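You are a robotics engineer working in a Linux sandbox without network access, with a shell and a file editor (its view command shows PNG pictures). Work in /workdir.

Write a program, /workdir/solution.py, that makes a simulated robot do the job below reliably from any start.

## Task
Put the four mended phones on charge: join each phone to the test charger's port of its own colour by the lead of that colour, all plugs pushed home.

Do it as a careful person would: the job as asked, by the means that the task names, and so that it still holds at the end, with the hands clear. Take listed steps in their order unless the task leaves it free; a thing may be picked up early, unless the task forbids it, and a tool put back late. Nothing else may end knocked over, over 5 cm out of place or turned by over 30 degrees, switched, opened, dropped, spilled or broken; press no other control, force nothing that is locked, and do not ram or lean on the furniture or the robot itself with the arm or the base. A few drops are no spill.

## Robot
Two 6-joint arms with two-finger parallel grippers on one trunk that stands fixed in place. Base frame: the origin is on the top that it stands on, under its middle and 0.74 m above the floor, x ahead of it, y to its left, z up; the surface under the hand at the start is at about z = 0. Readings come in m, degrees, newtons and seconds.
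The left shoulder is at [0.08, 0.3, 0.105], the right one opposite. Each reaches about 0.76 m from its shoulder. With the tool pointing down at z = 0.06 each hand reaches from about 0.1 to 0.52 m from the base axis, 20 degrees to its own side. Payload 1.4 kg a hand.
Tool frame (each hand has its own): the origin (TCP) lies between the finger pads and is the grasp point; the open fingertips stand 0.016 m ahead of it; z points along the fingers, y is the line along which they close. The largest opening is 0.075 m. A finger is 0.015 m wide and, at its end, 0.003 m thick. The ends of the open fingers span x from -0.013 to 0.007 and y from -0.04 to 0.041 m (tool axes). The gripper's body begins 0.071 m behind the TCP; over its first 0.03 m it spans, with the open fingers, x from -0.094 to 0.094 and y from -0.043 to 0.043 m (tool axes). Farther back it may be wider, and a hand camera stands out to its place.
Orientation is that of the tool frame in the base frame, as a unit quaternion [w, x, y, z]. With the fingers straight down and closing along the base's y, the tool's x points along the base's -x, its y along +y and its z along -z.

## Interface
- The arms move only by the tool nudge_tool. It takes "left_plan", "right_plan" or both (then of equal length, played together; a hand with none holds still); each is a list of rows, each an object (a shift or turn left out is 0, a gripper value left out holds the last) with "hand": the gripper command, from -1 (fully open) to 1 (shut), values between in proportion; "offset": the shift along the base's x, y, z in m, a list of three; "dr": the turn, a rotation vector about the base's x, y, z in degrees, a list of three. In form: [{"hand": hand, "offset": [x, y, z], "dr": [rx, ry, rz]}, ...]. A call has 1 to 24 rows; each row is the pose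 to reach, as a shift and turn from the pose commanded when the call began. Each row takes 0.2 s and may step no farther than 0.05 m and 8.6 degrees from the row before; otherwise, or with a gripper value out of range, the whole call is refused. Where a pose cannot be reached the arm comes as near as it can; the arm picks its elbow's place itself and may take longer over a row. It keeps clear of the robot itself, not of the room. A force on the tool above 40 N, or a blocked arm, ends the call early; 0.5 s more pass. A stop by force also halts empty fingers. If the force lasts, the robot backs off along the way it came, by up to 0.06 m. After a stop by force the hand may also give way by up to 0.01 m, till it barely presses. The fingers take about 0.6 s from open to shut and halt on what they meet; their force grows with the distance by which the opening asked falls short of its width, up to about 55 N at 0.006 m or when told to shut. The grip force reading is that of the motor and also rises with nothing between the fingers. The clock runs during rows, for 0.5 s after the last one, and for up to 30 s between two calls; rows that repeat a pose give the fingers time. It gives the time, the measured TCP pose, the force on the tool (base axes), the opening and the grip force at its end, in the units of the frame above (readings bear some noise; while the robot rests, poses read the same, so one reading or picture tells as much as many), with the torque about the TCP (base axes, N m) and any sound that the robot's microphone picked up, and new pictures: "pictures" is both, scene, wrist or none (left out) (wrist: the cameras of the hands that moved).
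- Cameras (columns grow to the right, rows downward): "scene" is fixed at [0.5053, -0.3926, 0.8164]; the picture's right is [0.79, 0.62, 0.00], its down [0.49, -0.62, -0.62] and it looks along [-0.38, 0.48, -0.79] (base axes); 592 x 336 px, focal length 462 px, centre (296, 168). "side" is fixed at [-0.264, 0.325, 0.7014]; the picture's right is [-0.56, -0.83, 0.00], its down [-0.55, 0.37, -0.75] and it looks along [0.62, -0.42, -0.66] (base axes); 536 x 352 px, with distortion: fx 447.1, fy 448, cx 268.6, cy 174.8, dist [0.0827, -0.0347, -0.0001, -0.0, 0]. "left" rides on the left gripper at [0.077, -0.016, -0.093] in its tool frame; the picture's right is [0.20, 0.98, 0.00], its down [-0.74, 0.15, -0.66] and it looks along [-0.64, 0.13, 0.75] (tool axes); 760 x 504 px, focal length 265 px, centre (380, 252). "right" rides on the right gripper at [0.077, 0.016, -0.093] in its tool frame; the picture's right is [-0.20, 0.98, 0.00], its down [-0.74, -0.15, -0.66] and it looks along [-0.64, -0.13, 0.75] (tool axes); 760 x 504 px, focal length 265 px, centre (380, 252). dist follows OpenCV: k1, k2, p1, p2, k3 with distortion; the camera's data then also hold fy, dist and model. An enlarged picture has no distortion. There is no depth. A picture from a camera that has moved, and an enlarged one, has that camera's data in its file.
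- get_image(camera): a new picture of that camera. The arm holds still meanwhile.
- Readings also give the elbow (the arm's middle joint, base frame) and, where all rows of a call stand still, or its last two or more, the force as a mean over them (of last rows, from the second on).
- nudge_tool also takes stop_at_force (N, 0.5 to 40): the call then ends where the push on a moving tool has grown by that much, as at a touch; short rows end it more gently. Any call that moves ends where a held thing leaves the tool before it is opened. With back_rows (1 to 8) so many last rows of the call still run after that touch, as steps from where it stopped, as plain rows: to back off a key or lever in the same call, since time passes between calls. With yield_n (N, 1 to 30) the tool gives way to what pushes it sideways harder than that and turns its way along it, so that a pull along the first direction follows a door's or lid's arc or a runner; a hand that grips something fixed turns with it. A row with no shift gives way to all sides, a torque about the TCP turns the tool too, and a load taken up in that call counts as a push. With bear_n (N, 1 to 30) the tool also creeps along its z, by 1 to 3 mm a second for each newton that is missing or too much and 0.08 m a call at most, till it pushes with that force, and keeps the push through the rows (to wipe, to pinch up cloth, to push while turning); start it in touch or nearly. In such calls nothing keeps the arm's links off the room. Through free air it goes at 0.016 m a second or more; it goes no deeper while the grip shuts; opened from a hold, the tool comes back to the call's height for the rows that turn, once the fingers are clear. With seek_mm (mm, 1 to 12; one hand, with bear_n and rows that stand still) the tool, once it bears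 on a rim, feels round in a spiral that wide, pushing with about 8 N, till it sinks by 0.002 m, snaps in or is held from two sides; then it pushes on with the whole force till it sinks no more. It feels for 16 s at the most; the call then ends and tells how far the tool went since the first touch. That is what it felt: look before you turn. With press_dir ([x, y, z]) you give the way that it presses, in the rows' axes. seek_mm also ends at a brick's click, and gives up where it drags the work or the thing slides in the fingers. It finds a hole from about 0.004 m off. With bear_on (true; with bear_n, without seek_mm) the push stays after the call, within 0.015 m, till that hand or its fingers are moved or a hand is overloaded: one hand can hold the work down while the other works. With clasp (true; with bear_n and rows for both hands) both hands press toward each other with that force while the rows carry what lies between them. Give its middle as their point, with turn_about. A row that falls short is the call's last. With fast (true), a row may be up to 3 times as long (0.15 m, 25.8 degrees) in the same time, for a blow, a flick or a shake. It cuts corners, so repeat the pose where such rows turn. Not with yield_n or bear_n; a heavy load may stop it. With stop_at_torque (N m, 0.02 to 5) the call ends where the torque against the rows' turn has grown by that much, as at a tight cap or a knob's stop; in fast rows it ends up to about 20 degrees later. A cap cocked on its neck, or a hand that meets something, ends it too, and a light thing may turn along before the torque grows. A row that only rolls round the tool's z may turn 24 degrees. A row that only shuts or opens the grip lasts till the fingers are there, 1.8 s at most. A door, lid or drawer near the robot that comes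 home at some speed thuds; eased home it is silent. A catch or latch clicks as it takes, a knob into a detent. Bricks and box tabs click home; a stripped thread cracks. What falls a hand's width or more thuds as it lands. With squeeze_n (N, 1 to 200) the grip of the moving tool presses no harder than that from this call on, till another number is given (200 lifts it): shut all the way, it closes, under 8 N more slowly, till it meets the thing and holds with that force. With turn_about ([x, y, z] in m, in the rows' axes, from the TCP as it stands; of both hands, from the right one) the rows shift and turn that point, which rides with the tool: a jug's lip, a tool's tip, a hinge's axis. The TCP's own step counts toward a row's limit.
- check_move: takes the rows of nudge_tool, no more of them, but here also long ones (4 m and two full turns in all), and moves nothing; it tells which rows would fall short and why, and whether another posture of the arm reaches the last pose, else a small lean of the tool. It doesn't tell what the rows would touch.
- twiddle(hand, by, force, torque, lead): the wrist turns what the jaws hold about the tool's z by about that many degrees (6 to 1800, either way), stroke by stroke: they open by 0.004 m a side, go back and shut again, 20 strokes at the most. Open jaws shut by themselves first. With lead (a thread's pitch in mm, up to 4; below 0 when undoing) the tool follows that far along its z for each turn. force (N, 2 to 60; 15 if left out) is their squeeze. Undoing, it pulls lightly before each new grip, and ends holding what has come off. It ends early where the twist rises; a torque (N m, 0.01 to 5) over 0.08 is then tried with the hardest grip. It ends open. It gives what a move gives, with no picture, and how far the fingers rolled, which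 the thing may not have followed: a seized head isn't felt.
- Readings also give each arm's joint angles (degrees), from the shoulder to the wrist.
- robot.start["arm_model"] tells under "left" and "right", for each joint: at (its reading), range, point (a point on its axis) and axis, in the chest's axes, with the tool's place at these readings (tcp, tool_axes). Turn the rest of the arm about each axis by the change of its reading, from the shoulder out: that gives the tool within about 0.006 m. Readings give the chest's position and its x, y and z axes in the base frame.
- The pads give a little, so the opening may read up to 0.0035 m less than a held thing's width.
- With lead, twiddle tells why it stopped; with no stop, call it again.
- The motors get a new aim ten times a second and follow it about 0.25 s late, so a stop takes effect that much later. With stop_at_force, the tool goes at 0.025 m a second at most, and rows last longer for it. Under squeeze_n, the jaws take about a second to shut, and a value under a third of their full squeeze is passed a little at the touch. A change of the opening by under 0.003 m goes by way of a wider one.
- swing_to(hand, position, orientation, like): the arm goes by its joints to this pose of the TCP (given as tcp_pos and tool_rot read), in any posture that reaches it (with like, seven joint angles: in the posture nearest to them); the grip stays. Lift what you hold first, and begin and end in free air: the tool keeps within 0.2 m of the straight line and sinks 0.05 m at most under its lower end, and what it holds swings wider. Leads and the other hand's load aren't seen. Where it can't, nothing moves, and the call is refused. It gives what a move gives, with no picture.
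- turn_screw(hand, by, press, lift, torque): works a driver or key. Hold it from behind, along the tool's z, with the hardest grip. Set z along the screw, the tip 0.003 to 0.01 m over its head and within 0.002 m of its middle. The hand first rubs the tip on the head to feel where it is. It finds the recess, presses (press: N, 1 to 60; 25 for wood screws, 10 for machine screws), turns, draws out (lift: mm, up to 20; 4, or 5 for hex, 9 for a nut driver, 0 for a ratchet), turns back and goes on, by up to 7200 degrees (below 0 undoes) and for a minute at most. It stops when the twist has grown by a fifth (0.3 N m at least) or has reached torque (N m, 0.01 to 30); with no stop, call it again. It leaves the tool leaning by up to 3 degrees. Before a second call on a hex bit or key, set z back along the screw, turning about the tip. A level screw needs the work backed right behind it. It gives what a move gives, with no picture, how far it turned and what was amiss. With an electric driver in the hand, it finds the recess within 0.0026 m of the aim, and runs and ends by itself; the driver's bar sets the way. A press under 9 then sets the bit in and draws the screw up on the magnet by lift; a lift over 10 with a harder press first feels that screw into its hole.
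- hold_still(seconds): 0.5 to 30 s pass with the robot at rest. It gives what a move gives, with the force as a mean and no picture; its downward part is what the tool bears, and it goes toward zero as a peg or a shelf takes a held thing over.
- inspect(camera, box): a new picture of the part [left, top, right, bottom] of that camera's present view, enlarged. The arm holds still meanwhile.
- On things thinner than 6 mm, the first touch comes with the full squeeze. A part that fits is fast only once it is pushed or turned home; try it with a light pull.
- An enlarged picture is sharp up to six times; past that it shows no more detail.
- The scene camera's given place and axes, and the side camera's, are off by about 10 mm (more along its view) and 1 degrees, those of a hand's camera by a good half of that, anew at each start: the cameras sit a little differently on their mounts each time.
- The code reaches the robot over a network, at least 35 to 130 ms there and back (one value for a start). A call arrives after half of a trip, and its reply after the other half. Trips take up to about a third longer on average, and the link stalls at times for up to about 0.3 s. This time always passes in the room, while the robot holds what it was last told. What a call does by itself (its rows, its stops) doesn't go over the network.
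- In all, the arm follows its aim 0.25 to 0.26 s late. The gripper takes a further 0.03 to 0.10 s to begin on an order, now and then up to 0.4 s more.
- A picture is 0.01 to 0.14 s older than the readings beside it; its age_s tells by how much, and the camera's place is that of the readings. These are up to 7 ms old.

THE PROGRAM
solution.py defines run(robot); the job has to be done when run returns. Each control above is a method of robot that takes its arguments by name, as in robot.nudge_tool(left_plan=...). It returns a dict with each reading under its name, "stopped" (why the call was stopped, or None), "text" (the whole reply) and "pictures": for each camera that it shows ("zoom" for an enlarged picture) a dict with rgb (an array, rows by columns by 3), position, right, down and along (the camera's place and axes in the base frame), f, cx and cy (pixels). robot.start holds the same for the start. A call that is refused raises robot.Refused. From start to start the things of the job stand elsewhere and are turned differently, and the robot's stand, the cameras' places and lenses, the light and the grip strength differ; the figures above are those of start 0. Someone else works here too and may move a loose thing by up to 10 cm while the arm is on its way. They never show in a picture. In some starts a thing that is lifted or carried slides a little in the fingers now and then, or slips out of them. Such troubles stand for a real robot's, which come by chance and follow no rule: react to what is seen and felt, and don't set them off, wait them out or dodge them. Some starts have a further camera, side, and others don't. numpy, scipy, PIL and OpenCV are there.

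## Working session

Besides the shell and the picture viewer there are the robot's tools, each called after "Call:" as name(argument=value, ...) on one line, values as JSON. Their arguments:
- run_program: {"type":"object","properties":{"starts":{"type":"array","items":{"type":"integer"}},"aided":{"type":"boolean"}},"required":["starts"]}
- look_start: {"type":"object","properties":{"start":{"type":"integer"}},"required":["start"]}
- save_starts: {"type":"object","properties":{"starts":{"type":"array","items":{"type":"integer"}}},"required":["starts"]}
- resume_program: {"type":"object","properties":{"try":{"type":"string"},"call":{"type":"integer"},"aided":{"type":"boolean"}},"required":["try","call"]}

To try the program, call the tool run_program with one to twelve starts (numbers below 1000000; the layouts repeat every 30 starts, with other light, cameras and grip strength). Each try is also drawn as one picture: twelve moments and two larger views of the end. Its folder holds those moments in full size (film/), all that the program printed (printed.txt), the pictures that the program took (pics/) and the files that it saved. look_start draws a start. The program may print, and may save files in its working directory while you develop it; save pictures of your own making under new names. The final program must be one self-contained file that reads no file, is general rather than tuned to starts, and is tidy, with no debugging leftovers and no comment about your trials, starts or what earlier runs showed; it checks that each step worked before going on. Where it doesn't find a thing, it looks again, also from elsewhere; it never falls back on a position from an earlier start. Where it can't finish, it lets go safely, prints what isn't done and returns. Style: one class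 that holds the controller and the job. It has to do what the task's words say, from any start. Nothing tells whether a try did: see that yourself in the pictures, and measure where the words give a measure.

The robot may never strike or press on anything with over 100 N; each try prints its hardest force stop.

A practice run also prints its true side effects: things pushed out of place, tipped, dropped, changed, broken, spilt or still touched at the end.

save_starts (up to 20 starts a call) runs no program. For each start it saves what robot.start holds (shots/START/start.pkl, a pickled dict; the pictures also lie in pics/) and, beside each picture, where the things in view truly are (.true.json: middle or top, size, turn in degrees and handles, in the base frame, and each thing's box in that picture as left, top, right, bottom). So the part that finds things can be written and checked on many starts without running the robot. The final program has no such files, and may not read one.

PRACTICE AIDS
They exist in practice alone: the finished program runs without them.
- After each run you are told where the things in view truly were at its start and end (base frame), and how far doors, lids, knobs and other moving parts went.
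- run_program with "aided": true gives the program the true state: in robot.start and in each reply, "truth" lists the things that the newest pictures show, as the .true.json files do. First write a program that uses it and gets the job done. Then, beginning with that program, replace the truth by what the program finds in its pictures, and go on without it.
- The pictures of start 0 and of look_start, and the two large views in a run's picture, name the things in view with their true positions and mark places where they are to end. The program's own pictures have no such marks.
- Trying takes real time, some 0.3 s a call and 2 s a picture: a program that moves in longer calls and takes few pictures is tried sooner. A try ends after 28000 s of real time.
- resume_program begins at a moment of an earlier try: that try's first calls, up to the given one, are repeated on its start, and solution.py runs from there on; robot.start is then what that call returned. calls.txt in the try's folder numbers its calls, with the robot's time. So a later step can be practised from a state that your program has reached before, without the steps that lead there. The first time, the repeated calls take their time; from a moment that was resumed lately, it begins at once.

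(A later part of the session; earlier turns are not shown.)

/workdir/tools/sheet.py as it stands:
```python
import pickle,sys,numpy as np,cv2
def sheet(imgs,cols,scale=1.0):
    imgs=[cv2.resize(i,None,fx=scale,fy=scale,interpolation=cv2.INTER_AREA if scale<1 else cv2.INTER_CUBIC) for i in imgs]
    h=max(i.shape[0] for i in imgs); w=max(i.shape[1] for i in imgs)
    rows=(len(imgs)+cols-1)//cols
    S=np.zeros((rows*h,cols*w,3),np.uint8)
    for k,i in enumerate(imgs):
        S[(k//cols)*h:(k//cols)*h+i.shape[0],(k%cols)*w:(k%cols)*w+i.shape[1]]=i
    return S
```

```bash
cd /workdir; cat src/b_vision.py
```

```text
# ---------------------------------------------------------------- pictures

def rays(pic, pixels):
    """Unit rays, in the camera's frame, through pixels."""
    flat = (np.atleast_2d(pixels) + 0.5 - [pic["cx"], pic["cy"]]) / pic["f"]
    return unit(np.c_[flat, np.ones(len(flat))])


def project(pic, points):
    points = np.asarray(points)
    return points[..., :2] / np.maximum(points[..., 2:], 1e-3) * pic["f"] + [pic["cx"] - 0.5, pic["cy"] - 0.5]


def sample(image, pixels):
    where = [pixels[..., 1], pixels[..., 0]]
    if image.ndim == 2:
        return map_coordinates(image, where, order=1, mode="nearest")
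    return np.stack([map_coordinates(image[..., c], where, order=1, mode="nearest") for c in range(3)], -1)


def in_picture(pic, pixels, margin=3):
    height, width = pic["rgb"].shape[:2]
    u, v = pixels[..., 0], pixels[..., 1]
    return (u > margin) & (v > margin) & (u < width - 1 - margin) & (v < height - 1 - margin)


def smooth(pic):
    if "smooth" not in pic:
        pic["smooth"] = cv2.GaussianBlur(pic["rgb"].astype(np.float32), (0, 0), 0.7)
    return pic["smooth"]


def likeness(rgb, colour):
    """How much of a colour each pixel shows: about 1 on a lead, below 0.5 on wood and greys."""
    r, g, b = rgb[..., 0], rgb[..., 1], rgb[..., 2]
    top = np.maximum(rgb.max(-1), 25)
    if colour == "red":
        return (r - np.maximum(g, b)) / top / 0.55 - 0.22
    if colour == "green":
        return (g - np.maximum(r, b)) / top / 0.55 + 0.15
    if colour == "blue":
        return (np.minimum(b - r, 2.2 * (b - g))) / top / 0.7
    return (np.minimum(r, g) - b) / top / 0.32 - 0.9


def colour_map(pic, colour):
    if colour not in pic:
        pic[colour] = likeness(smooth(pic), colour)
    return pic[colour]


def finger_mask(pic):
    """Dark grey pixels."""
    rgb = smooth(pic)
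    top = rgb.max(-1)
    return (top < 115) & (top - rgb.min(-1) < 8 + 0.27 * top)


def find_slots(pic):
    """Dark four-sided holes in coloured faces: a list of (colour, middle pixel, area in px)."""
    found = []
    grey = smooth(pic).mean(-1)
    for colour in COLOURS:
        mask = (colour_map(pic, colour) > 0.55).astype(np.uint8)
        outlines, tree = cv2.findContours(mask, cv2.RETR_CCOMP, cv2.CHAIN_APPROX_NONE)
        for outline, links in zip(outlines, tree[0] if outlines else []):
            area = cv2.contourArea(outline)
            if links[3] < 0 or area < 60 or area < 0.8 * cv2.contourArea(cv2.convexHull(outline)):
                continue
            middle = outline[:, 0].mean(0)
            if sample(grey, middle[None])[0] < 110:
                found.append((colour, middle, area))
    return found


def slot_outline(kind):
    """Points along the middle of a port's rim, and their outward normals, in the port's frame."""
    points, normals = [], []
    half = SLOT[kind] / 2
    for axis, count in ((1, 20), (0, 8)):
        for sign in (-1, 1):
            for along in np.linspace(-1, 1, count) * (half[1 - axis] - 0.0007):
                point, normal = np.zeros(3), np.zeros(3)
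                point[1 + axis], point[2 - axis], normal[1 + axis] = sign * half[axis], along, sign
                points.append(point)
                normals.append(normal)
    return np.array(points), np.array(normals)


def rim_points(pic, colour, kind, port, reach):
    """Where the bright rim shows, within reach (m) of where a port pose puts it.

    Gives the model points, the pixels found for them and the rim's normals in the picture.
    """
    points, normals = slot_outline(kind)
    steps = np.linspace(-reach, reach, 41)

    def across(offsets):
        return project(pic, apply(port, points[:, None] + offsets[..., None] * normals[:, None]))

    white = smooth(pic).min(-1)
    side = max(1.1 * RIM, 3.0 * port[2, 3] / pic["f"])
    inner, outer = across(steps[None] - side), across(steps[None] + side)
    ridge = sample(white, across(steps[None])) - np.maximum(sample(white, inner), sample(white, outer))
    hole, face = sample(smooth(pic), inner), sample(colour_map(pic, colour), outer)
    ridge[(face < 0.45) | (hole.max(-1) > 150) | (likeness(hole, colour) > face - 0.25)] = 0
    best = ridge.argmax(1)
    fine = steps[best][:, None] + np.linspace(-side, side, 21)
    profile = sample(white, across(fine))
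    floor = np.maximum(profile[:, 0], profile[:, -1])[:, None]
    weight = np.maximum(profile - floor - 0.25 * (profile.max(1, keepdims=True) - floor), 0)
    offsets = (weight * fine).sum(1, keepdims=True) / (weight.sum(1, keepdims=True) + 1e-9)
    pixels = across(offsets)[:, 0]
    tangent = unit(project(pic, apply(port, points + 1e-4 * np.cross(normals, [1, 0, 0])))
                   - project(pic, apply(port, points)))
    strength = ridge.max(1)
    good = (strength > max(8, 0.3 * np.percentile(strength, 90))) & (weight.sum(1) > 0) & in_picture(pic, pixels)
    return points[good], pixels[good], np.c_[-tangent[:, 1], tangent[:, 0]][good]


def moved(pose, change):
    """The pose shifted by change[:3] and turned about its origin by change[3:], both in its own axes."""
    return pose @ frame(change[:3], rot(change[3:]))


def fit_port(pic, colour, kind, guess, spread, turn=1.0, reach=0.002):
    """Pose of a port in the camera's frame (x into the port), or None.

    The guess is trusted to spread (m) along the line of sight and to turn (deg).
    """
    sight = guess[:3, :3].T @ unit(guess[:3, 3])
    change = np.zeros(6)
    for reach in (reach, reach / 2, 0.0005):
        points, pixels, normals = rim_points(pic, colour, kind, moved(guess, change), reach)
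        if len(points) < 12:
            return None

        def misfit(x):
            off = ((project(pic, apply(moved(guess, x), points)) - pixels) * normals).sum(1)
            pull = np.r_[x[:3] / 0.01, x[:3] @ sight / spread, x[3:] / np.radians(turn)]
            return np.r_[np.sign(off) * np.sqrt(np.log1p((off / 0.7) ** 2)), pull]

        change = least_squares(misfit, change, x_scale=[0.001] * 3 + [0.01] * 3, method="lm").x
    pose = moved(guess, change)
    good = np.abs(((project(pic, apply(pose, points)) - pixels) * normals).sum(1)) < 1.2
    ends = np.abs(points[:, 1]) > SLOT[kind][0] / 2 - 1e-6
    if (good & ends).sum() < 3 or (good & ~ends).sum() < 8:
        return None
    return {"pose": pose, "share": good.sum() / 56, "points": points[good], "pixels": pixels[good],
            "normals": normals[good]}


def outline_points(pic, colour):
    """Sub-pixel edge points of a colour's patches, with their outward normals."""
    if (colour, "edge") not in pic:
        mask = (colour_map(pic, colour) > 0.5).astype(np.uint8)
        points, normals = [np.zeros((0, 2))], [np.zeros((0, 2))]
        lag, stride = (4, 3) if pic["f"] > 600 else (2, 1)
        for outline in cv2.findContours(mask, cv2.RETR_LIST, cv2.CHAIN_APPROX_NONE)[0]:
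            if len(outline) > 20:
                chain = outline[:, 0].astype(float)
                tangent = unit(np.roll(chain, -lag, 0) - np.roll(chain, lag, 0))
                points.append(chain[::stride])
                normals.append(np.c_[-tangent[:, 1], tangent[:, 0]][::stride])
        points, normals = np.vstack(points), np.vstack(normals)
        steps = np.arange(-lag + 0.5, lag + 1.01, 0.5)
        profile = sample(smooth(pic), points[:, None] + steps[:, None] * normals[:, None])
        chroma = profile - 0.75 * profile.mean(-1, keepdims=True)
        jump = unit(chroma[:, -1] - chroma[:, 0])
        slope = np.maximum((np.diff(chroma, axis=1) * jump[:, None]).sum(-1), 0) ** 2
        points = points + normals * ((slope * (steps[1:] - 0.25)).sum(1) / (slope.sum(1) + 1e-9))[:, None]
        keep = in_picture(pic, points)
        pic[colour, "edge"] = points[keep], normals[keep]
    return pic[colour, "edge"]


def outline_distance(directions, plug, kind):
    """How far rays pass outside a plug body's outline, m; below 0 inside."""
    along = unit(plug[:3, 3])
    right = unit(np.cross([0, 1, 0], along))
    view = np.array([right, np.cross(along, right), along])
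    corners = apply(plug, CORNERS * (BODY[kind] / 2 - BODY_RADIUS)) @ view.T
    directions = directions @ view.T
    flat = corners[:, :2] / corners[:, 2:]
    first = cv2.convexHull((flat * 1000).astype(np.float32), returnPoints=False).ravel()
    second = np.roll(first, -1)
    edge = flat[second] - flat[first]
    offset = (directions[:, :2] / directions[:, 2:])[:, None] - flat[first]
    share = np.clip((offset * edge).sum(2) / (edge * edge).sum(1), 0, 1)
    distance = np.linalg.norm(offset - share[..., None] * edge, axis=2)
    nearest, rows = distance.argmin(1), np.arange(len(directions))
    inside = (edge[:, 0] * offset[..., 1] - edge[:, 1] * offset[..., 0] > 0).all(1)
    share = share[rows, nearest]
    depth = (1 - share) * corners[first[nearest], 2] + share * corners[second[nearest], 2]
    return np.where(inside, -1, 1) * distance[rows, nearest] * depth - BODY_RADIUS


def body_outline(pic, plug, kind):
    """A plug body's outline in the picture, as a polygon."""
    ball = unit(np.array([[a, b, c] for a in range(-2, 3) for b in range(-2, 3) for c in range(-2, 3)], float))
    surface = (CORNERS * (BODY[kind] / 2 - BODY_RADIUS))[:, None] + BODY_RADIUS * ball
    return cv2.convexHull(project(pic, apply(plug, surface.reshape(-1, 3))).astype(np.float32))[:, 0]


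def fit_plug(pic, colour, kind, guess, spread, gate=0.003, hidden=None, ends_only=False):
    """Pose of a plug in the camera's frame from its outline, or None.

    spread: how far the guess may be off along (m) and about (deg) the plug's own axes.
    hidden: a mask of things in front, whose edges are not the plug's.
    ends_only: go by its front and rear edge alone, as the fingers cover its sides.
    """
    points, normals = outline_points(pic, colour)
    near = rays(pic, points) @ unit(guess[:3, 3]) > np.cos((0.016 + gate) / np.linalg.norm(guess[:3, 3]))
    if hidden is not None:
        near &= sample(hidden.astype(np.float32), points + 4 * normals) < 0.5
    if ends_only:
        across = unit(np.diff(project(pic, apply(guess, [[0, 0, 0], [0, 0.001, 0]])), axis=0)[0])
        near &= np.abs(normals @ across) < 0.3
    points, normals = points[near], normals[near]
    if len(points) < 20:
        return None
    sight, beside = rays(pic, points), rays(pic, points + normals)
    pixel = np.linalg.norm(beside - sight, axis=1) * np.linalg.norm(guess[:3, 3])
    spread = np.r_[spread[:3], np.radians(spread[3:])]
    finest = max(0.00012, 0.45 * np.median(pixel))
    change = np.zeros(6)
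    for gate in np.geomspace(gate, 3 * finest, 5):
        pose = moved(guess, change)
        distance = outline_distance(sight, pose, kind)
        use = (np.abs(distance) < gate) & (outline_distance(beside, pose, kind) - distance > 0.8 * pixel)
        if use.sum() < 14:
            return None

        def misfit(x):
            off = outline_distance(sight[use], moved(guess, x), kind) / (gate / 3)
            return np.r_[np.sign(off) * np.sqrt(np.log1p(off ** 2) * 60 / max(use.sum(), 60)), x / spread]

        change = least_squares(misfit, change, x_scale=[0.001] * 3 + [0.05] * 3, method="lm", max_nfev=60).x
    pose = moved(guess, change)
    good = use & (np.abs(outline_distance(sight, pose, kind)) < 1.5 * finest)
    length = cv2.arcLength(body_outline(pic, pose, kind), True)
    return {"pose": pose, "share": good.sum() * (3.3 if pic["f"] > 600 else 1.1) / length, "pixels": points[good],
            "strain": np.linalg.norm(change / spread)}



def match_plug(pic, colour, place, turns, kinds, slack=0.007, hidden=None):
    """The plug that best explains a coloured patch near a place: (score, kind, pose in the camera's frame).

    turns: the axes, in the camera's frame, that the plug may have.
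    """
    cell, half = 0.0005, 48
    reach = half + int(slack / cell)
    along = unit(place)
    right = unit(np.cross([0, 1, 0], along))
    view = np.array([right, np.cross(along, right)])
    grid = np.arange(-reach, reach + 1) * cell
    pixels = project(pic, place + grid[None, :, None] * view[0] + grid[:, None, None] * view[1])
    patch = np.clip((sample(colour_map(pic, colour), pixels) - 0.5) * 5, -1, 1) * in_picture(pic, pixels)
    if hidden is not None:
        patch *= 1 - sample(hidden.astype(np.float32), pixels)
    best = (-1.0, None, None)
    for kind in kinds:
        for axes in turns:
            def flat(points):
                return np.round((np.asarray(points) @ axes.T @ view.T / cell + half) * 16).astype(np.int32)

            hull = cv2.convexHull(flat(CORNERS * (BODY[kind] / 2 - BODY_RADIUS)))
            tail = flat([[-BODY[kind][0] / 2 - 0.001, 0, 0], [-BODY[kind][0] / 2 - 0.008, 0, 0]])
            mould = np.zeros((2 * half + 1,) * 2, np.float32)
            cv2.polylines(mould, [hull], True, -1, int(2 * (BODY_RADIUS + 0.003) / cell), shift=4)
            cv2.polylines(mould, [tail], False, 0, int(0.008 / cell), shift=4)
            cv2.polylines(mould, [tail], False, 2, int(0.003 / cell), shift=4)
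            cv2.polylines(mould, [hull], True, 1, int(2 * BODY_RADIUS / cell), shift=4)
            cv2.fillConvexPoly(mould, hull, 1, shift=4)
            scores = cv2.matchTemplate(patch.astype(np.float32), mould, cv2.TM_CCORR) / np.abs(mould).sum()
            _, score, _, corner = cv2.minMaxLoc(scores)
            if score > best[0]:
                best = (score, kind, frame(place + (np.array(corner) - reach + half) * cell @ view, axes))
    return best


def thick_patches(pic, colour, hidden):
    """Places on the table where a colour shows broader than a cable."""
    x, y = np.meshgrid(np.arange(0.05, 0.50, 0.001), np.arange(-0.50, 0.55, 0.001))
    table = np.stack([x, y, np.full_like(x, 0.004)], -1)
    points = apply(inv(pic["pose"]), table)
    pixels = project(pic, points)
    seen = in_picture(pic, pixels) & (points[..., 2] > 0.03)
    seen &= np.linalg.norm(table - pic["pose"][:3, 3], axis=-1) < 2.2 * pic["pose"][2, 3]
    mask = np.zeros(x.shape, np.uint8)
    mask[seen] = sample(colour_map(pic, colour) * ~hidden, pixels[seen]) > 0.5
    mask = cv2.morphologyEx(mask, cv2.MORPH_OPEN, cv2.getStructuringElement(cv2.MORPH_ELLIPSE, (7, 7)))
    count, labels, stats, _ = cv2.connectedComponentsWithStats(mask)
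    places = []
    for k in range(1, count):
        if 60 < stats[k, 4] < 2500:
            cells = table[labels == k]
            long = np.linalg.svd(cells - cells.mean(0), full_matrices=False)[2][0]
            ends = (-0.012, 0, 0.012) if stats[k, 4] > 700 else (0,)
            places += [cells.mean(0) + long * end for end in ends]
    return places


def match_port(pic, colour, kind, guess, cover, reach=0.004):
    """A partly hidden port, sought in the plane of its face: (pose, length of rim seen in m), or None.

    cover: the outline, in the picture, of the plug in front of it.
    """
    cell = 0.0001
    half = np.round(SLOT[kind] / 2 / cell).astype(int)
    side, span = int(round(RIM / cell)) + 1, int(reach / cell)
    y, z = np.meshgrid(*[np.arange(-n - span - side, n + span + side + 1) * cell for n in half])
    pixels = project(pic, apply(guess, np.stack([0 * y, y, z], -1)))
    mask = np.zeros(pic["rgb"].shape[:2], np.uint8)
    cv2.fillConvexPoly(mask, np.round(cover).astype(np.int32), 1)
    clear = sample(cv2.dilate(mask, np.ones((7, 7), np.uint8)), pixels) == 0
    rgb = sample(smooth(pic), pixels)
    white, top, face = np.log(rgb.min(-1) + 12), rgb.max(-1), likeness(rgb, colour)
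    total = 0
    for axis in (0, 1):
        for sign in (-1, 1):
            def beside(image, way):
                return np.roll(image, -way * sign * side, 1 - axis)

            ridge = np.clip((white - np.maximum(beside(white, 1), beside(white, -1))) / 0.5, 0, 1)
            ridge *= clear & (beside(face, 1) > 0.4) & ((beside(top, -1) < 0.8 * beside(top, 1)) | ~beside(clear, -1))
            line = np.zeros(2 * (half[::-1] + side) + 1, np.float32)
            index = [slice(side, -side)] * 2
            index[1 - axis] = side + half[axis] * (1 + sign)
            line[tuple(index)] = cell * (1 if axis else 2)
            total = total + cv2.matchTemplate(ridge.astype(np.float32), line, cv2.TM_CCORR)
    if total.max() < 0.002:
        return None
    weight = np.maximum(total - 0.93 * total.max(), 0)
    labels = cv2.connectedComponents((weight > 0).astype(np.uint8))[1]
    weight *= labels == labels.flat[total.argmax()]
    shift = (np.indices(total.shape) * weight).sum((1, 2)) / weight.sum() - span
    return guess @ frame([0, shift[1] * cell, shift[0] * cell]), total.max()


def crowding(pic, colour, kind, plug):
    """Share of a plug, and of the room that the fingers need beside it, that other cables take up."""
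    length, width, height = BODY[kind]
    x, y, z = np.meshgrid(np.arange(-length / 2, length / 2 - 0.003, 0.001),
                          np.arange(-width / 2 - 0.009, width / 2 + 0.0095, 0.001), [0.002 - height / 2, height / 2])
    pixels = project(pic, apply(plug, np.stack([x, y, z], -1).reshape(-1, 3)))
    pixels = pixels[in_picture(pic, pixels)]
    margin = 1.5 + 0.0008 * pic["f"] / plug[2, 3]
    outline = body_outline(pic, plug, kind)
    beside = np.array([cv2.pointPolygonTest(outline, tuple(pixel), True) < -margin for pixel in pixels], bool)
    beside &= np.linalg.norm(pixels - project(pic, apply(plug, [-length / 2 - 0.005, 0, 0])), axis=1) > 4 * margin
    taken = beside & (sample(colour_map(pic, colour), pixels) > 0.55)
    for other in set(COLOURS) - {colour}:
        taken |= sample(colour_map(pic, other), pixels) > 0.55
    return taken.sum() / x.size
```

```bash
cd /workdir; cat src/c_arm.py
```

```text
def find_fingertips(pic, dark):
    """Pixels of the two finger ends in a close picture of the open hand, or None."""
    mask = cv2.morphologyEx(dark.astype(np.uint8), cv2.MORPH_OPEN, np.ones((3, 3), np.uint8))
    count, labels, stats, _ = cv2.connectedComponentsWithStats(mask)
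    rooted = [k for k in range(1, count) if stats[k, 1] + stats[k, 3] == mask.shape[0] and stats[k, 4] > 1500]
    rows, columns = np.nonzero(np.isin(labels, rooted))
    tips = []
    for half in (columns < mask.shape[1] / 2, columns >= mask.shape[1] / 2):
        if not half.any() or rows[half].min() < 5:
            return None
        top = rows[half].min()
        end = half & (rows < top + 0.007 * pic["f"])
        if np.ptp(columns[end]) > 0.04 * pic["f"]:
            return None
        tips.append([columns[end].mean(), top + 0.001 * pic["f"]])
    return np.array(tips)


class Trouble(Exception):
    """A step did not work."""


class PhoneCharging:
    """The controller of both arms, and the job."""

    def __init__(self, robot):
        self.robot = robot
        self.reading = robot.start
        self.arms = {hand: self.new_arm(hand) for hand in HANDS}
        self.ports = {}
        self.sightings = []
        self.plugs = {}
        self.done = set()
        self.failures = {}
        self.held = None
        self.row = level([0.42, 0, PORT_HEIGHT], 0)

    def note(self, *words):
        pass

    # ------------------------------------------------------------ the arms

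    def new_arm(self, hand):
        start = self.robot.start
        model = start["arm_model"][hand]
        chest = frame(start["chest position"], np.array(start["chest axes"]).T)
        chain = {"home": np.radians(model["at"])[JOINTS],
                 "axes": unit(np.array(model["axis"])[JOINTS] @ chest[:3, :3].T),
                 "points": apply(chest, np.array(model["point"])[JOINTS]),
                 "tool": chest @ frame(model["tcp"], square_up(np.array(model["tool_axes"]).T))}
        pic = start["pictures"][hand]
        mount = inv(chain["tool"]) @ self.read_camera(pic)
        lens = {"f": pic["f"], "cx": pic["cx"], "cy": pic["cy"], "size": np.array(pic["rgb"].shape[1::-1])}
        return {"chain": chain, "range": np.radians(model["range"])[JOINTS], "side": 1 if hand == "left" else -1,
                "q": chain["home"].copy(), "aim": chain["home"].copy(), "edges": np.array([-DEADBAND, DEADBAND]),
                "parked": True, "lens": lens, "read_mount": mount, "mount": mount.copy(), "error": np.zeros(9)}

    @staticmethod
    def read_camera(pic):
        return frame(pic["position"], square_up(np.array([pic["right"], pic["down"], pic["along"]]).T))

    def take(self, reply):
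        """Keep a reply's readings; the joint angles are sharpened by the finer reading of the tool."""
        self.reading = reply
        for hand, arm in self.arms.items():
            coarse = np.radians(reply[hand + "_joint angles"])[JOINTS]
            pose, jac = forward(arm["chain"], coarse, True)
            turn = rotvec(quaternion_matrix(reply[hand + "_tool_rot"]) @ pose[:3, :3].T)
            error = np.r_[np.array(reply[hand + "_tcp_pos"]) - pose[:3, 3], turn]
            weight = np.array([14.0] * 3 + [1.0] * 3)
            system = np.vstack([jac * weight[:, None], np.eye(6)])
            arm["q"] = coarse + np.linalg.lstsq(system, np.r_[error * weight, np.zeros(6)], rcond=None)[0]
        return reply

    def tool(self, hand, q=None, error=None):
        """Best estimate of the tool's true pose."""
        arm = self.arms[hand]
        q, error = arm["q"] if q is None else q, arm["error"] if error is None else error
        return forward(arm["chain"], q + error[:6]) @ frame(error[6:])

    def solve(self, hand, pose, near=None, margin=2.5):
        """Joint readings at which the tool truly has this pose, or None."""
        arm = self.arms[hand]
        near = arm["q"] if near is None else near
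        q = inverse(arm["chain"], pose @ frame(-arm["error"][6:]), near + arm["error"][:6])
        if q is None:
            return None
        q = q - arm["error"][:6]
        low, high = (arm["range"] + np.radians([margin, -margin])).T
        return q if (q > low).all() and (q < high).all() else None

    def send(self, hand, aims, **options):
        """Command joint aims, one to a row."""
        arm = self.arms[hand]
        grip = options.pop("grip", None)
        steps, last = [], arm["aim"]
        for aim in aims:
            distance, angle = gap(forward(arm["chain"], aim), forward(arm["chain"], last))
            count = int(max(1, np.ceil(distance / 0.045), np.ceil(angle / 7.5)))
            steps += [last + (aim - last) * (k + 1) / count for k in range(count)]
            last = aim
        for first in range(0, len(steps), 24):
            origin, rows = forward(arm["chain"], arm["aim"]), []
            for aim in steps[first:first + 24]:
                pose = forward(arm["chain"], aim)
                rows.append({"offset": (pose[:3, 3] - origin[:3, 3]).tolist(),
                             "dr": np.degrees(rotvec(pose[:3, :3] @ origin[:3, :3].T)).tolist()})
                if grip is not None:
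                    rows[-1]["hand"] = float(grip)
            reply = self.take(self.robot.nudge_tool(**{hand + "_plan": rows}, **options))
            arm["aim"] = aim
            if reply["stopped"] or "out of reach" in reply["text"]:
                self.note("SEND", reply["stopped"], reply["text"])
                arm["aim"] = arm["q"].copy()
                raise Trouble(f"the {hand} arm did not get through its move")
        return reply

    def follow(self, hand, path, learn=True, **options):
        """Lead the joints along a path. Each aim runs ahead of its joint by that joint's friction."""
        arm = self.arms[hand]
        middle, half = arm["edges"].mean(0), (arm["edges"][1] - arm["edges"][0]) / 2
        start, lead = arm["q"], arm["aim"] - arm["q"]
        marks = [start] + list(path)
        aims, way = [], np.zeros(6)
        for k in range(len(path)):
            ahead = marks[min(k + 3, len(path))] - marks[k]
            way = np.clip(way + ahead / np.radians(0.06), -1, 1) if k == 0 or len(path) - k > 2 else way
            if k == 0:
                aims += [start + lead + (middle + half * way - lead) * share for share in (0.5, 0.85)]
            aims.append(path[k] + middle + half * way)
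        reply = self.send(hand, aims + [aims[-1]], **options)
        if learn:
            miss = np.clip(path[-1] - arm["q"], -0.01, 0.01) * (np.abs(way) == 1)
            arm["edges"] += miss * np.array([np.where(way < 0, 0.5, 0.15), np.where(way > 0, 0.5, 0.15)])
        return reply

    def plan(self, hand, poses, step=0.03, turn=6.0, least=1):
        """Joint path along straight lines through true tool poses, or None."""
        path, last, q = [], self.tool(hand), self.arms[hand]["q"]
        for pose in poses:
            distance, angle = gap(last, pose)
            count = int(max(least, np.ceil(distance / step - 1e-6), np.ceil(angle / turn - 1e-3)))
            for k in range(count):
                q = self.solve(hand, between(last, pose, (k + 1) / count), q, margin=1.5)
                if q is None:
                    return None
                path.append(q)
            last = pose
        return path

    def go(self, hand, *poses, step=0.03, turn=6.0, least=1, **options):
        path = self.plan(hand, poses, step, turn, least)
        if path is None:
            raise Trouble(f"the {hand} arm cannot reach")
        return self.follow(hand, path, **options)

    def travel(self, hand, pose, **options):
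        """Take a hand to a pose by way of a height that clears the bench; the other hand makes room first."""
        other = HANDS[hand == "left"]
        if not self.arms[other]["parked"]:
            self.park(other)
        self.arms[hand]["parked"] = False
        height = CARRY_HEIGHT + 0.02
        return self.go(hand, raised(self.tool(hand), height), raised(pose, height), pose, **options)

    def open_to(self, hand, width):
        arm = self.arms[hand]
        return self.send(hand, [arm["aim"]] * 3, grip=1 - 2 * width / FULL_OPENING)

    # ------------------------------------------------------------ the cameras

    def look(self, hand, point=None, zoom=1.0):
        """A picture from a hand's camera; with a point (camera frame), an enlarged one around it."""
        arm = self.arms[hand]
        if point is None:
            pic = dict(self.robot.get_image(camera=hand)["pictures"][hand])
        else:
            size = arm["lens"]["size"]
            corner = np.clip(project(arm["lens"], point) - size / zoom / 2, 0, size - size / zoom)
            box = [int(round(value)) for value in np.r_[corner, corner + size / zoom]]
            pic = dict(self.robot.inspect(camera=hand, box=box)["pictures"]["zoom"])
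        q = inverse(arm["chain"], self.read_camera(pic) @ inv(arm["read_mount"]), arm["q"])
        pic.update(hand=hand, q=arm["q"] if q is None else q)
        pic["pose"] = self.camera(hand, pic["q"])
        return pic

    def camera(self, hand, q=None, error=None):
        return self.tool(hand, q, error) @ self.arms[hand]["mount"]

    def look_at(self, hand, place, zoom):
        return self.look(hand, apply(inv(self.camera(hand)), place), zoom)

    def find_own_fingers(self, hand):
        """Tie the camera to the fingers by where it sees their open ends; the fingers are dark in every view."""
        arm = self.arms[hand]
        pic = self.look(hand, apply(inv(arm["read_mount"]), TIP), 3.0)
        arm["dark"] = arm.get("dark", True) & finger_mask(pic)
        tips = find_fingertips(pic, arm["dark"])
        if tips is None:
            return False
        sight = rays(pic, tips) @ arm["mount"][:3, :3].T
        span = np.array([0, self.reading[hand + "_grip_width"] + 2 * TIP_INSET, 0])
        ends = sight * np.linalg.lstsq(np.c_[-sight[0], sight[1]], span, rcond=None)[0][:, None]
        place = TIP - ends.mean(0)
        self.note("fingers", hand, (place - arm["read_mount"][:3, 3]) * 1e3, (ends[1] - ends[0]) * 1e3)
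        if np.linalg.norm(ends[1] - ends[0] - span) > 0.003 or np.linalg.norm(place - arm["read_mount"][:3, 3]) > 0.018:
            return False
        arm["mount"][:3, 3] = place
        return True

    def spot_ports(self, pic):
        """Measure every empty port that a picture shows."""
        upright = pic["pose"][:3, :3].T @ self.row[:3, :3]
        for colour, pixel, area in find_slots(pic):
            sight = rays(pic, pixel)[0]
            facing = abs(sight @ upright[:, 0])
            depths = {kind: pic["f"] * np.sqrt(np.prod(SLOT[kind] + RIM) * facing / sight[2] ** 3 / area)
                      for kind in KINDS}
            flanks = apply(frame(sight * depths["wide"], upright), [[0, y, 0] for y in (-0.018, 0.018)])
            same = sample(colour_map(pic, colour), project(pic, flanks)) > 0.5
            kind = "narrow" if same.all() else "wide"
            guess = frame(sight * depths[kind], upright)
            if same[0] != same[1] or abs((pic["pose"] @ guess)[2, 3] - PORT_HEIGHT) > 0.04:
                continue
            fit = fit_port(pic, colour, kind, guess, 0.02, turn=5.0)
            if fit and fit["share"] > 0.7:
                self.sightings.append((pic["hand"], pic["q"], (colour, kind), fit["pose"]))
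                self.ports.setdefault((colour, kind), pic["pose"] @ fit["pose"])

    def calibrate(self):
        """Fit the places of the ports and the errors of both arms to all sightings of ports."""
        names = sorted(self.ports)

        def unpack(x):
            row = level([x[18], 0, PORT_HEIGHT], x[19])
            return row, {name: row @ frame(x[20 + 3 * k:23 + 3 * k]) for k, name in enumerate(names)}

        def misfit(x):
            ports, cameras, out = unpack(x)[1], {}, []
            for hand, q, name, seen in self.sightings:
                key = hand, q.tobytes()
                if key not in cameras:
                    cameras[key] = inv(self.camera(hand, q, x[:9] if hand == "left" else x[9:18]))
                expected = cameras[key] @ ports[name]
                off, sight = seen[:3, 3] - expected[:3, 3], unit(seen[:3, 3])
                out += [(off - 0.6 * (off @ sight) * sight) / 0.0012,
                        rotvec(seen[:3, :3] @ expected[:3, :3].T) / np.radians(1.5)]
            out = np.concatenate(out)
            return np.r_[np.sign(out) * 2 * np.sqrt(np.log1p(out ** 2 / 4)), x / spread]

        spread = np.r_[([0.035] * 6 + [0.003] * 3) * 2, 10, 1, [0.001, 10, 0.001] * len(names)]
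        ahead = np.median([port[0, 3] for port in self.ports.values()])
        guess = np.r_[self.arms["left"]["error"], self.arms["right"]["error"], ahead, heading(self.row),
                      np.ravel([[0, self.ports[name][1, 3], 0] for name in names])]
        x = least_squares(misfit, guess, x_scale=np.minimum(spread, 0.03), method="lm", max_nfev=1500).x
        self.arms["left"]["error"], self.arms["right"]["error"] = x[:9], x[9:18]
        self.row, self.ports = unpack(x)
        self.note("calib", len(self.sightings), np.degrees(x[:6]), x[6:9] * 1e3, np.degrees(x[9:15]), x[15:18] * 1e3,
                  "\n row", x[18], np.degrees(x[19]), {n: (p[:3, 3] * 1e3).round(1).tolist() for n, p in self.ports.items()},
                  "\n rms", np.sqrt((misfit(x)[:-len(x)].reshape(-1, 6) ** 2).mean(0)))

    def park(self, hand):
        side = self.arms[hand]["side"]
        self.travel(hand, frame([0.37, 0.30 * side, 0.13], hand_axes(0, 10)))
        self.arms[hand]["parked"] = True

    def survey(self):
        """Find the eight ports, and learn each arm's errors from them."""
        for hand in HANDS:
            side = self.arms[hand]["side"]
            tied = False
            for x, y, z, yaw, tilt in ((0.26, 0.19, 0.08, 0, 0), (0.36, 0.16, 0.11, 0, 25),
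                                       (0.35, 0.0, 0.10, 20, 30), (0.34, 0.2, 0.09, -30, 25)):
                self.travel(hand, frame([x, y * side, z], hand_axes(np.radians(yaw * side), tilt)))
                tied = tied or self.find_own_fingers(hand)
                if tilt:
                    for turn in (-22, 22):
                        camera = self.camera(hand)[:3, 3]
                        ahead = self.row[0, 3] - camera[0]
                        across = camera[1] + ahead * np.tan(np.radians(yaw * side + turn))
                        self.spot_ports(self.look_at(hand, [self.row[0, 3], across, PORT_HEIGHT], 3.0))
                    if self.ports:
                        self.row[0, 3] = np.median([port[0, 3] for port in self.ports.values()])
        self.calibrate()
```

```bash
cd /workdir; cat src/d_job.py; cat src/z_dev.py; cat tools/dev.py tools/show.py
```

```text
    # ------------------------------------------------------------ finding the plugs

    def middle(self):
        """Pose of the middle of the row of ports."""
        return frame(np.mean([port[:3, 3] for port in self.ports.values()], 0), self.row[:3, :3])

    def fixtures(self, pic):
        """Mask of the charger, the phones and the plugs that sit in them."""
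        mask = np.zeros(pic["rgb"].shape[:2], np.uint8)
        for name, port in self.ports.items():
            boxes = [([0.075, 0, 0.002], [0.080, 0.042, 0.014]) if name[1] == "narrow"
                     else ([0.04, 0, 0.003], [0.044, 0.022, 0.020])]
            if name in self.done:
                boxes.append(([-0.014, 0, 0], [0.018, 0.013, 0.007]))
            for centre, half in boxes:
                corners = apply(inv(pic["pose"]) @ port, centre + CORNERS * half)
                if (corners[:, 2] > 0.01).all():
                    cv2.fillConvexPoly(mask, cv2.convexHull(project(pic, corners).astype(np.int32)), 1)
        return mask > 0

    def spot_plugs(self, pic):
        """Note the loose plugs that a picture shows."""
        camera, hidden = inv(pic["pose"]), self.fixtures(pic)
        turns = [camera[:3, :3] @ rot([0, 0, yaw]) for yaw in np.radians(np.arange(0, 360, 9))]
        found = {}
        for colour in COLOURS:
            kinds = [kind for kind in KINDS if (colour, kind) not in self.done]
            matches = [match_plug(pic, colour, apply(camera, place), turns, kinds, hidden=hidden)
                       for place in (thick_patches(pic, colour, hidden) if kinds else [])]
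            taken = []
            for score, kind, pose in sorted(matches, key=lambda match: -match[0]):
                if score > 0.62 and (colour, kind) not in found and all(gap(pose, p)[0] > 0.018 for p in taken):
                    taken.append(pose)
                    found[colour, kind] = {"pose": pic["pose"] @ pose, "score": score,
                                           "crowding": crowding(pic, colour, kind, pose)}
        for name, plug in found.items():
            self.note("   sees", name, round(plug["score"], 2), round(plug["crowding"], 2), fmt(plug["pose"]))
            known = self.plugs.get(name)
            if not known or not known["fresh"] or known["score"] < plug["score"]:
                self.plugs[name] = dict(plug, fresh=True)
        return found

    def overlook(self, hand, x, y):
        """Look down on the table round a place."""
        side = self.arms[hand]["side"]
        for tilt, height in ((0, 0.10), (0, 0.085), (10, 0.10), (20, 0.10)):
            pose = frame([np.clip(x, 0.21, self.row[0, 3] - 0.04), side * np.clip(side * y, 0.0, 0.30), height],
                         hand_axes(0, tilt))
            if self.can_reach(hand, pose):
                self.travel(hand, pose, grip=-1)
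                return self.spot_plugs(self.look(hand))
        return {}

    def can_reach(self, hand, *poses):
        arm = self.arms[hand]
        return all(self.solve(hand, pose, self.seed(hand, pose), margin=4.0) is not None for pose in poses)

    def seed(self, hand, pose):
        """Rough joint angles for a pose, to start the search from."""
        arm = self.arms[hand]
        offset = pose[:3, 3] - arm["chain"]["points"][0]
        bearing = np.arctan2(offset[1], offset[0])
        yaw = np.arctan2(-pose[0, 1], pose[1, 1])
        return np.array([-arm["side"] * bearing, 0.3, 1.7, 0.9, np.pi / 2, arm["side"] * (yaw - bearing)])

    def search(self, name):
        """Look for a plug where it should be, then all over the table."""
        middle = self.middle()[1, 3]
        places = [(x, middle + y) for y in (0.16, 0.0, -0.17, 0.28, -0.26) for x in (0.34, 0.23)]
        if name in self.plugs:
            x, y = self.plugs[name]["pose"][:2, 3]
            places.sort(key=lambda place: np.hypot(place[0] - x, place[1] - y))
            places.insert(0, (x, y))
        for x, y in places:
            active = [hand for hand in HANDS if not self.arms[hand]["parked"] and self.arms[hand]["side"] * y > -0.08]
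            if name in self.overlook(active[0] if active else HANDS[int(y < 0)], x, y):
                return self.plugs[name]["pose"]
        raise Trouble(f"the {name[1]} {name[0]} plug is nowhere to be seen")

    # ------------------------------------------------------------ handling a plug

    def measure_plug(self, hand, name, plug, zoom, slack):
        """A close look at a plug that lies near this pose: its pose, and how crowded it is."""
        colour, kind = name
        pic = self.look_at(hand, plug[:3, 3], zoom)
        guess = inv(pic["pose"]) @ plug
        turns = [guess[:3, :3] @ rot([0, 0, yaw]) for yaw in np.radians(np.arange(-24, 25, 4))]
        score, seen, pose = match_plug(pic, colour, guess[:3, 3], turns, KINDS, slack)
        fit = fit_plug(pic, colour, kind, pose, np.array([0.005, 0.005, 0.005, 6, 6, 8]), hidden=finger_mask(pic))
        self.note("  close", seen, round(score, 2), fit and (round(fit["share"], 2), fmt(pic["pose"] @ fit["pose"]),
                  round(crowding(pic, colour, kind, fit["pose"]), 2)))
        if score < 0.6 or not fit or fit["share"] < 0.35:
            raise Trouble("the plug is not where it was")
        return pic["pose"] @ fit["pose"], crowding(pic, colour, kind, fit["pose"])

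    def pick(self, hand, name, plug):
        """Grip a plug across its body and lift it."""
        arm, kind = self.arms[hand], name[1]
        width, grip = BODY[kind][1], grip_pose(kind)
        opening = 1 - 2 * (width + 0.013) / FULL_OPENING
        self.travel(hand, frame([0, 0, 0.03]) @ plug @ grip, grip=opening)
        plug = unrolled(self.measure_plug(hand, name, plug, 3.5, 0.018)[0])
        for _ in range(3):
            self.go(hand, frame([0, 0, 0.012]) @ plug @ grip, frame([0, 0, -0.0015]) @ plug @ grip,
                    step=0.004, learn=False)
            plug = unrolled(self.measure_plug(hand, name, plug, 4.5, 0.008)[0])
            off = apply(inv(plug) @ self.tool(hand), TIP) - apply(grip, TIP)
            self.note("  down", off * 1e3, fmt(inv(plug @ grip) @ self.tool(hand)))
            if abs(off[0]) < 0.003 and abs(off[1]) < 0.0035 and off[2] < 0.0025:
                break
        else:
            raise Trouble("the fingers do not get round the plug")
        held = inv(self.tool(hand)) @ plug
        held = frame(held[:3, 3] * [1, 0, 1], rot([0, np.arctan2(held[0, 2], held[0, 0]), 0]))
        self.held = {"hand": hand, "name": name, "pose": held}
        for other in self.plugs.values():
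            other["fresh"] = False
        self.send(hand, [arm["aim"]] * 3, grip=1)
        self.check_grip()
        self.go(hand, frame([-0.004, 0, 0.02]) @ self.tool(hand), step=0.008, learn=False)

    def check_grip(self):
        width = self.reading[self.held["hand"] + "_grip_width"]
        self.note("  width", width)
        if not -0.0032 < width - BODY[self.held["name"][1]][1] < 0.0008:
            raise Trouble("the plug is not in the fingers as it should be")

    def nose(self):
        """Pose of the tip of the held plug."""
        return self.tool(self.held["hand"]) @ self.held["pose"] @ nose_of(self.held["name"][1])

    def tool_for(self, pose, offset=(0, 0, 0)):
        """The tool's pose that puts the held plug's tip at an offset from a pose."""
        return pose @ frame(offset) @ inv(self.held["pose"] @ nose_of(self.held["name"][1]))

    def track_held(self, pic):
        """Measure where the plug sits in the fingers; gives its pose in the camera's frame."""
        mount = self.arms[pic["hand"]]["mount"]
        guess = inv(mount) @ self.held["pose"]
        fit = fit_plug(pic, *self.held["name"], guess, np.array([0.002, 0.0001, 0.002, 0.1, 5, 0.1]), ends_only=True)
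        self.note("  held", fit and (round(fit["share"], 2), fmt(inv(guess) @ fit["pose"])))
        if not fit:
            raise Trouble("the plug has slipped in the fingers")
        self.held["pose"] = mount @ fit["pose"]
        return fit["pose"]

    def carry(self, pose):
        """Take the held plug over the other leads; pose is the tool's."""
        hand, height = self.held["hand"], CARRY_HEIGHT + 0.014
        self.go(hand, raised(self.tool(hand), height), raised(pose, height), pose, step=0.018, turn=4.0)
        self.check_grip()

    def let_go(self):
        """Open the fingers a little and draw them up."""
        hand, (_, kind) = self.held["hand"], self.held["name"]
        self.held = None
        self.open_to(hand, BODY[kind][1] + 0.010)
        self.go(hand, frame([-0.006, 0, 0.022]) @ self.tool(hand), step=0.008, learn=False)

    def put_down(self, place):
        """Lay the held plug on the table at a pose."""
        name = self.held["name"]
        pose = place @ inv(self.held["pose"])
        self.carry(frame([0, 0, 0.015]) @ pose)
        self.go(self.held["hand"], pose, step=0.005, learn=False)
        self.let_go()
        self.plugs[name]["pose"] = place

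    # ------------------------------------------------------------ plugging in

    def view_port(self):
        """With the plug beside its port, measure both; gives the port's pose."""
        hand, name = self.held["hand"], self.held["name"]
        arm, port = self.arms[hand], self.ports[name]
        aside = arm["side"] * (BODY[name[1]][1] / 2 + 0.020)
        for offset in ([-0.032, aside, 0.010], [-0.030, aside * 1.3, 0.022], [-0.030, -aside * 1.4, 0.020]):
            if not self.can_reach(hand, self.tool_for(port, offset)):
                continue
            self.carry(self.tool_for(port, offset))
            pic = self.look_at(hand, (apply(self.tool(hand), self.held["pose"][:3, 3]) + port[:3, 3]) / 2, 4.5)
            plug = self.track_held(pic)
            found = match_port(pic, *name, inv(pic["pose"]) @ port, body_outline(pic, plug, name[1]), 0.009)
            fit = found and fit_port(pic, *name, found[0], 0.006, reach=0.001)
            self.note("  port", found and round(found[1] * 1e3), fit and (round(fit["share"], 2), fmt(inv(port) @ pic["pose"] @ fit["pose"])))
            if fit and fit["share"] > 0.65:
                return frame((pic["pose"] @ fit["pose"])[:3, 3], port[:3, :3])
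        raise Trouble("the port cannot be seen")

    def sight(self, port):
        """Correct a port's place by what shows of it just ahead of the held plug."""
        hand, name = self.held["hand"], self.held["name"]
        pic = self.look_at(hand, apply(self.nose(), [-0.008, 0, 0]), 6)
        plug = inv(self.arms[hand]["mount"]) @ self.held["pose"]
        found = match_port(pic, *name, inv(pic["pose"]) @ port, body_outline(pic, plug, name[1]))
        if found:
            port = pic["pose"] @ found[0]
        self.note("  sight", found and round(found[1] * 1e3), fmt(inv(port) @ self.nose()))
        return port, bool(found)

    def line_up(self, port):
        """Bring the plug's tip just in front of its port; gives the port's corrected pose."""
        hand = self.held["hand"]
        height = max(0.0, (inv(port) @ self.nose())[2, 3] - 0.002)
        self.go(hand, self.tool_for(port, [-0.018, 0, height]), self.tool_for(port, [-0.013, 0, 0]),
                self.tool_for(port, [-0.0055, 0, 0]), step=0.003)
        for attempt in range(7):
            port, seen = self.sight(port)
            x, y, z = (inv(port) @ self.nose())[:3, 3]
            if seen and x > -0.005 and np.hypot(y, z - 0.0003) < 0.0007 + 0.0001 * attempt:
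                break
            way = [] if x < -0.003 else [self.tool_for(port, [-0.007, 0, 0])]
            self.go(hand, *way, self.tool_for(port, [max(min(x + 0.002, -0.002), -0.004), 0, 0.0003]),
                    step=0.0015, least=3)
        return port

    def press(self, port, across, depth, forces):
        """Lead the tip to a depth and then bear on it with rising force; the aims allow for the joints' give."""
        hand = self.held["hand"]
        arm = self.arms[hand]
        path = self.plan(hand, [self.tool_for(port, [depth, *across])], step=0.0012)
        if path is None:
            raise Trouble(f"the {hand} arm cannot reach")
        pose, jac = forward(arm["chain"], path[-1], True)
        lever = pose[:3, :3] @ (self.held["pose"] @ nose_of(self.held["name"][1]))[:3, 3]
        give = jac.T @ np.r_[port[:3, 0], np.cross(lever, port[:3, 0])] / STIFFNESS
        way = np.clip(np.linalg.solve(jac, np.r_[port[:3, 0], 0, 0, 0]) / 0.2, -1, 1)
        lead = arm["edges"].mean(0) + way * (arm["edges"][1] - arm["edges"][0]) / 2
        aims = [q + lead + give * forces[0] for q in path] + [path[-1] + lead + give * force for force in forces[1:]]
        reply = self.send(hand, aims + [aims[-1]])
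        self.note("  press", forces[-1], fmt(inv(port) @ self.nose()), [l for l in reply["text"].split("\n") if "heard" in l])
        return "snap" in reply["text"]

    def push_home(self, port):
        """Push the lined-up plug in. Tells whether it went home."""
        hand, shell = self.held["hand"], SHELL[self.held["name"][1]]
        arm = self.arms[hand]
        across = (inv(port) @ self.nose())[1:3, 3] / 2
        depth, force, home = 0.0, 0.0, False
        for goal in (9, 14, 19, 24):
            home = self.press(port, across, min(depth + 0.002, shell), np.linspace(force, goal, 6 if not force else 4))
            depth, force = (inv(port) @ self.nose())[0, 3], goal
            if home or (goal > 9 and depth < 0.003):
                break
        rest = self.solve(hand, frame(-0.00012 * force * port[:3, 0]) @ self.tool(hand)) + arm["edges"].mean(0)
        self.send(hand, [arm["aim"] + (rest - arm["aim"]) * share for share in (0.3, 0.6, 0.85, 1)])
        self.note("  rest", fmt(inv(port) @ self.nose()))
        return home

    def insert(self):
        """Put the held plug into its port and let go of it."""
        hand, name = self.held["hand"], self.held["name"]
        port = self.view_port()
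        for _ in range(3):
            port = self.line_up(port)
            if self.push_home(port):
                self.done.add(name)
                self.plugs.pop(name)
                self.let_go()
                return
            self.sight(port)
            self.go(hand, frame(-0.012 * port[:3, 0]) @ self.tool(hand), step=0.002, learn=False)
            self.check_grip()
        raise Trouble("the plug does not go in")

    def plug_in(self, name):
        """Fetch a plug with a hand that reaches its port, by way of the middle of the table if need be."""
        kind, grip = name[1], grip_pose(name[1])
        seat = self.ports[name] @ inv(nose_of(kind)) @ grip
        for _ in range(3):
            plug = self.search(name)
            takers = [hand for hand in HANDS if self.can_reach(hand, plug @ grip, raised(plug @ grip, 0.08))]
            pluggers = [hand for hand in HANDS if self.can_reach(hand, frame([0.025, 0, 0]) @ seat)]
            both = sorted(set(takers) & set(pluggers), key=lambda h: -self.arms[h]["side"] * (plug + seat)[1, 3])
            self.note("PLUG", name, takers, pluggers)
            if both:
                self.pick(both[0], name, plug)
                return self.insert()
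            if not takers or not pluggers:
                break
            self.pick(takers[0], name, plug)
            self.put_down(level([0.31, 0.05 * self.arms[takers[0]]["side"], BODY[kind][2] / 2], 0))
        raise Trouble("the plug is out of reach")


import pickle, time, traceback, copy, os
np.set_printoptions(precision=2, suppress=True, linewidth=170)
class Counter:
    def __init__(self, robot): self._r=robot; self.n=0; self.start=robot.start; self.Refused=robot.Refused; self.truth={}
    def __getattr__(self, name):
        f=getattr(self._r,name)
        def g(**k):
            self.n+=1
            r=f(**k)
            if r.get('truth'):
                t=r['truth']; t=t['things'] if isinstance(t,dict) else t
                self.truth={x['name']:x for x in t}
            return r
        return g
class Dev(PhoneCharging):
    def __init__(self, robot, resume=None):
        robot=Counter(robot); self.pics=[]; self.marks={}
        if resume:
            n,st=pickle.load(open(f'/workdir/runs/{resume[0]}/dev.pkl','rb'))['marks'][resume[1]]
            self.__dict__.update(st); self.robot=robot; robot.n=n
        else: super().__init__(robot)
    def note(self, *w): print(f"[{self.reading['clock']:.0f}|{self.robot.n}]", *w)
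    def look(self, *a, **k):
        pic = super().look(*a, **k)
        d={k: v for k, v in pic.items() if k!='rgb'}; d.update(mount=self.arms[pic['hand']]['mount'].copy(), clock=self.reading['clock'], n=self.robot.n, truth=self.robot.truth, width=self.reading[pic['hand']+'_grip_width'])
        self.pics.append(d)
        return pic
    def state(self):
        st={k: v for k, v in self.__dict__.items() if k not in ('robot', 'pics', 'marks')}
        st['reading']={k:v for k,v in st['reading'].items() if k!='pictures'}
        return copy.deepcopy(st)
    def mark(self, name):
        self.marks[name]=(self.robot.n,self.state()); print('MARK',name,self.robot.n)
    def dump(self):
        pickle.dump(dict(pics=self.pics, state=self.state(), marks=self.marks), open('dev.pkl', 'wb'))
def fmt(T): return f"{T[:3,3]*1e3} {np.degrees(rotvec(T[:3,:3]))}"
RESUME=None
def run(robot):
    job = Dev(robot, RESUME)
    try: experiment(job)
    except Exception: traceback.print_exc(file=__import__('sys').stdout)
    job.dump()
def tr(job,colour,cam='scene',box=None):
    if cam: job.robot.inspect(camera=cam,box=box) if box else job.robot.get_image(camera=cam)
    out=[]
    for k in (f'narrow {colour} plug',f'wide {colour} plug'):
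        t=job.robot.truth.get(k); out.append(t and f"{(np.array(t['centre'])*1e3).astype(int)} yaw {t.get('yaw',0)+90:.0f} tilt {t.get('tilt')} z {t.get('foot_top_z')}")
    print('   TRUE',job.robot.n,*out,sep=' | ')
import sys,pickle,time,json,glob; sys.path.insert(0,'/workdir/tools')
from sheet import *
exec(''.join(open(_f).read() for _f in sorted(glob.glob('/workdir/src/[a-y]_*.py'))))
np.set_printoptions(precision=2,suppress=True,linewidth=170)
def fmt(T): return f"{T[:3,3]*1e3} {np.degrees(rotvec(T[:3,:3]))}"
def load(run):
    d=sorted(glob.glob(f'/workdir/runs/{run}*'))[-1]
    D=pickle.load(open(d+'/dev.pkl','rb'))
    files=[f for f in sorted(glob.glob(d+'/pics/*.png')) if not f.split('/')[-1].startswith('000')]
    files=files[len(files)-len(D['pics']):]
    for p,f in zip(D['pics'],files): p['file']=f
    D['dir']=d
    return D
def get(D,n):
    p=dict([p for p in D['pics'] if p['n']==n][0]); p['rgb']=cv2.imread(p['file'])[...,::-1].copy(); return p
def bgr(p,gain=1.0): return np.clip(p['rgb'][...,::-1]*gain,0,255).astype(np.uint8).copy()
def poly(img,pts,col=(255,255,255),closed=True): cv2.polylines(img,[(np.asarray(pts)*16).astype(np.int32)],closed,col,1,cv2.LINE_AA,4)
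def dots(img,pts,col=(0,255,255)):
    for u in pts: cv2.circle(img,tuple((u*16).astype(int)),16,col,-1,cv2.LINE_AA,4)
def crop(img,u,h=120):
    u=np.asarray(u).astype(int); P=cv2.copyMakeBorder(img,h,h,h,h,0); return P[u[1]:u[1]+2*h,u[0]:u[0]+2*h]
def save(ims,cols=4,scale=1.0,name='a'): cv2.imwrite(f'/workdir/scratch/{name}.png',sheet(ims,cols,scale))
#!/usr/bin/env python3
"""show.py RUN out cols scale name..."""
import sys,glob; sys.path.insert(0,'/workdir/tools')
from sheet import *
run,out,cols,scale=sys.argv[1:5]
d=sorted(glob.glob(f'/workdir/runs/{run}*'))[-1]
ims=[]
for n in sys.argv[5:]:
    for f in sorted(glob.glob(f'{d}/pics/{n}*.png')) or sorted(glob.glob(f'{d}/{n}*.png')) or sorted(glob.glob(f'{d}/{n}*.jpg')):
        im=cv2.imread(f); cv2.putText(im,f.split('/')[-1][:-4],(5,22),0,0.7,(255,255,255),2); ims.append(im)
cv2.imwrite(f'/workdir/scratch/{out}.png',sheet(ims,int(cols),float(scale)))
```

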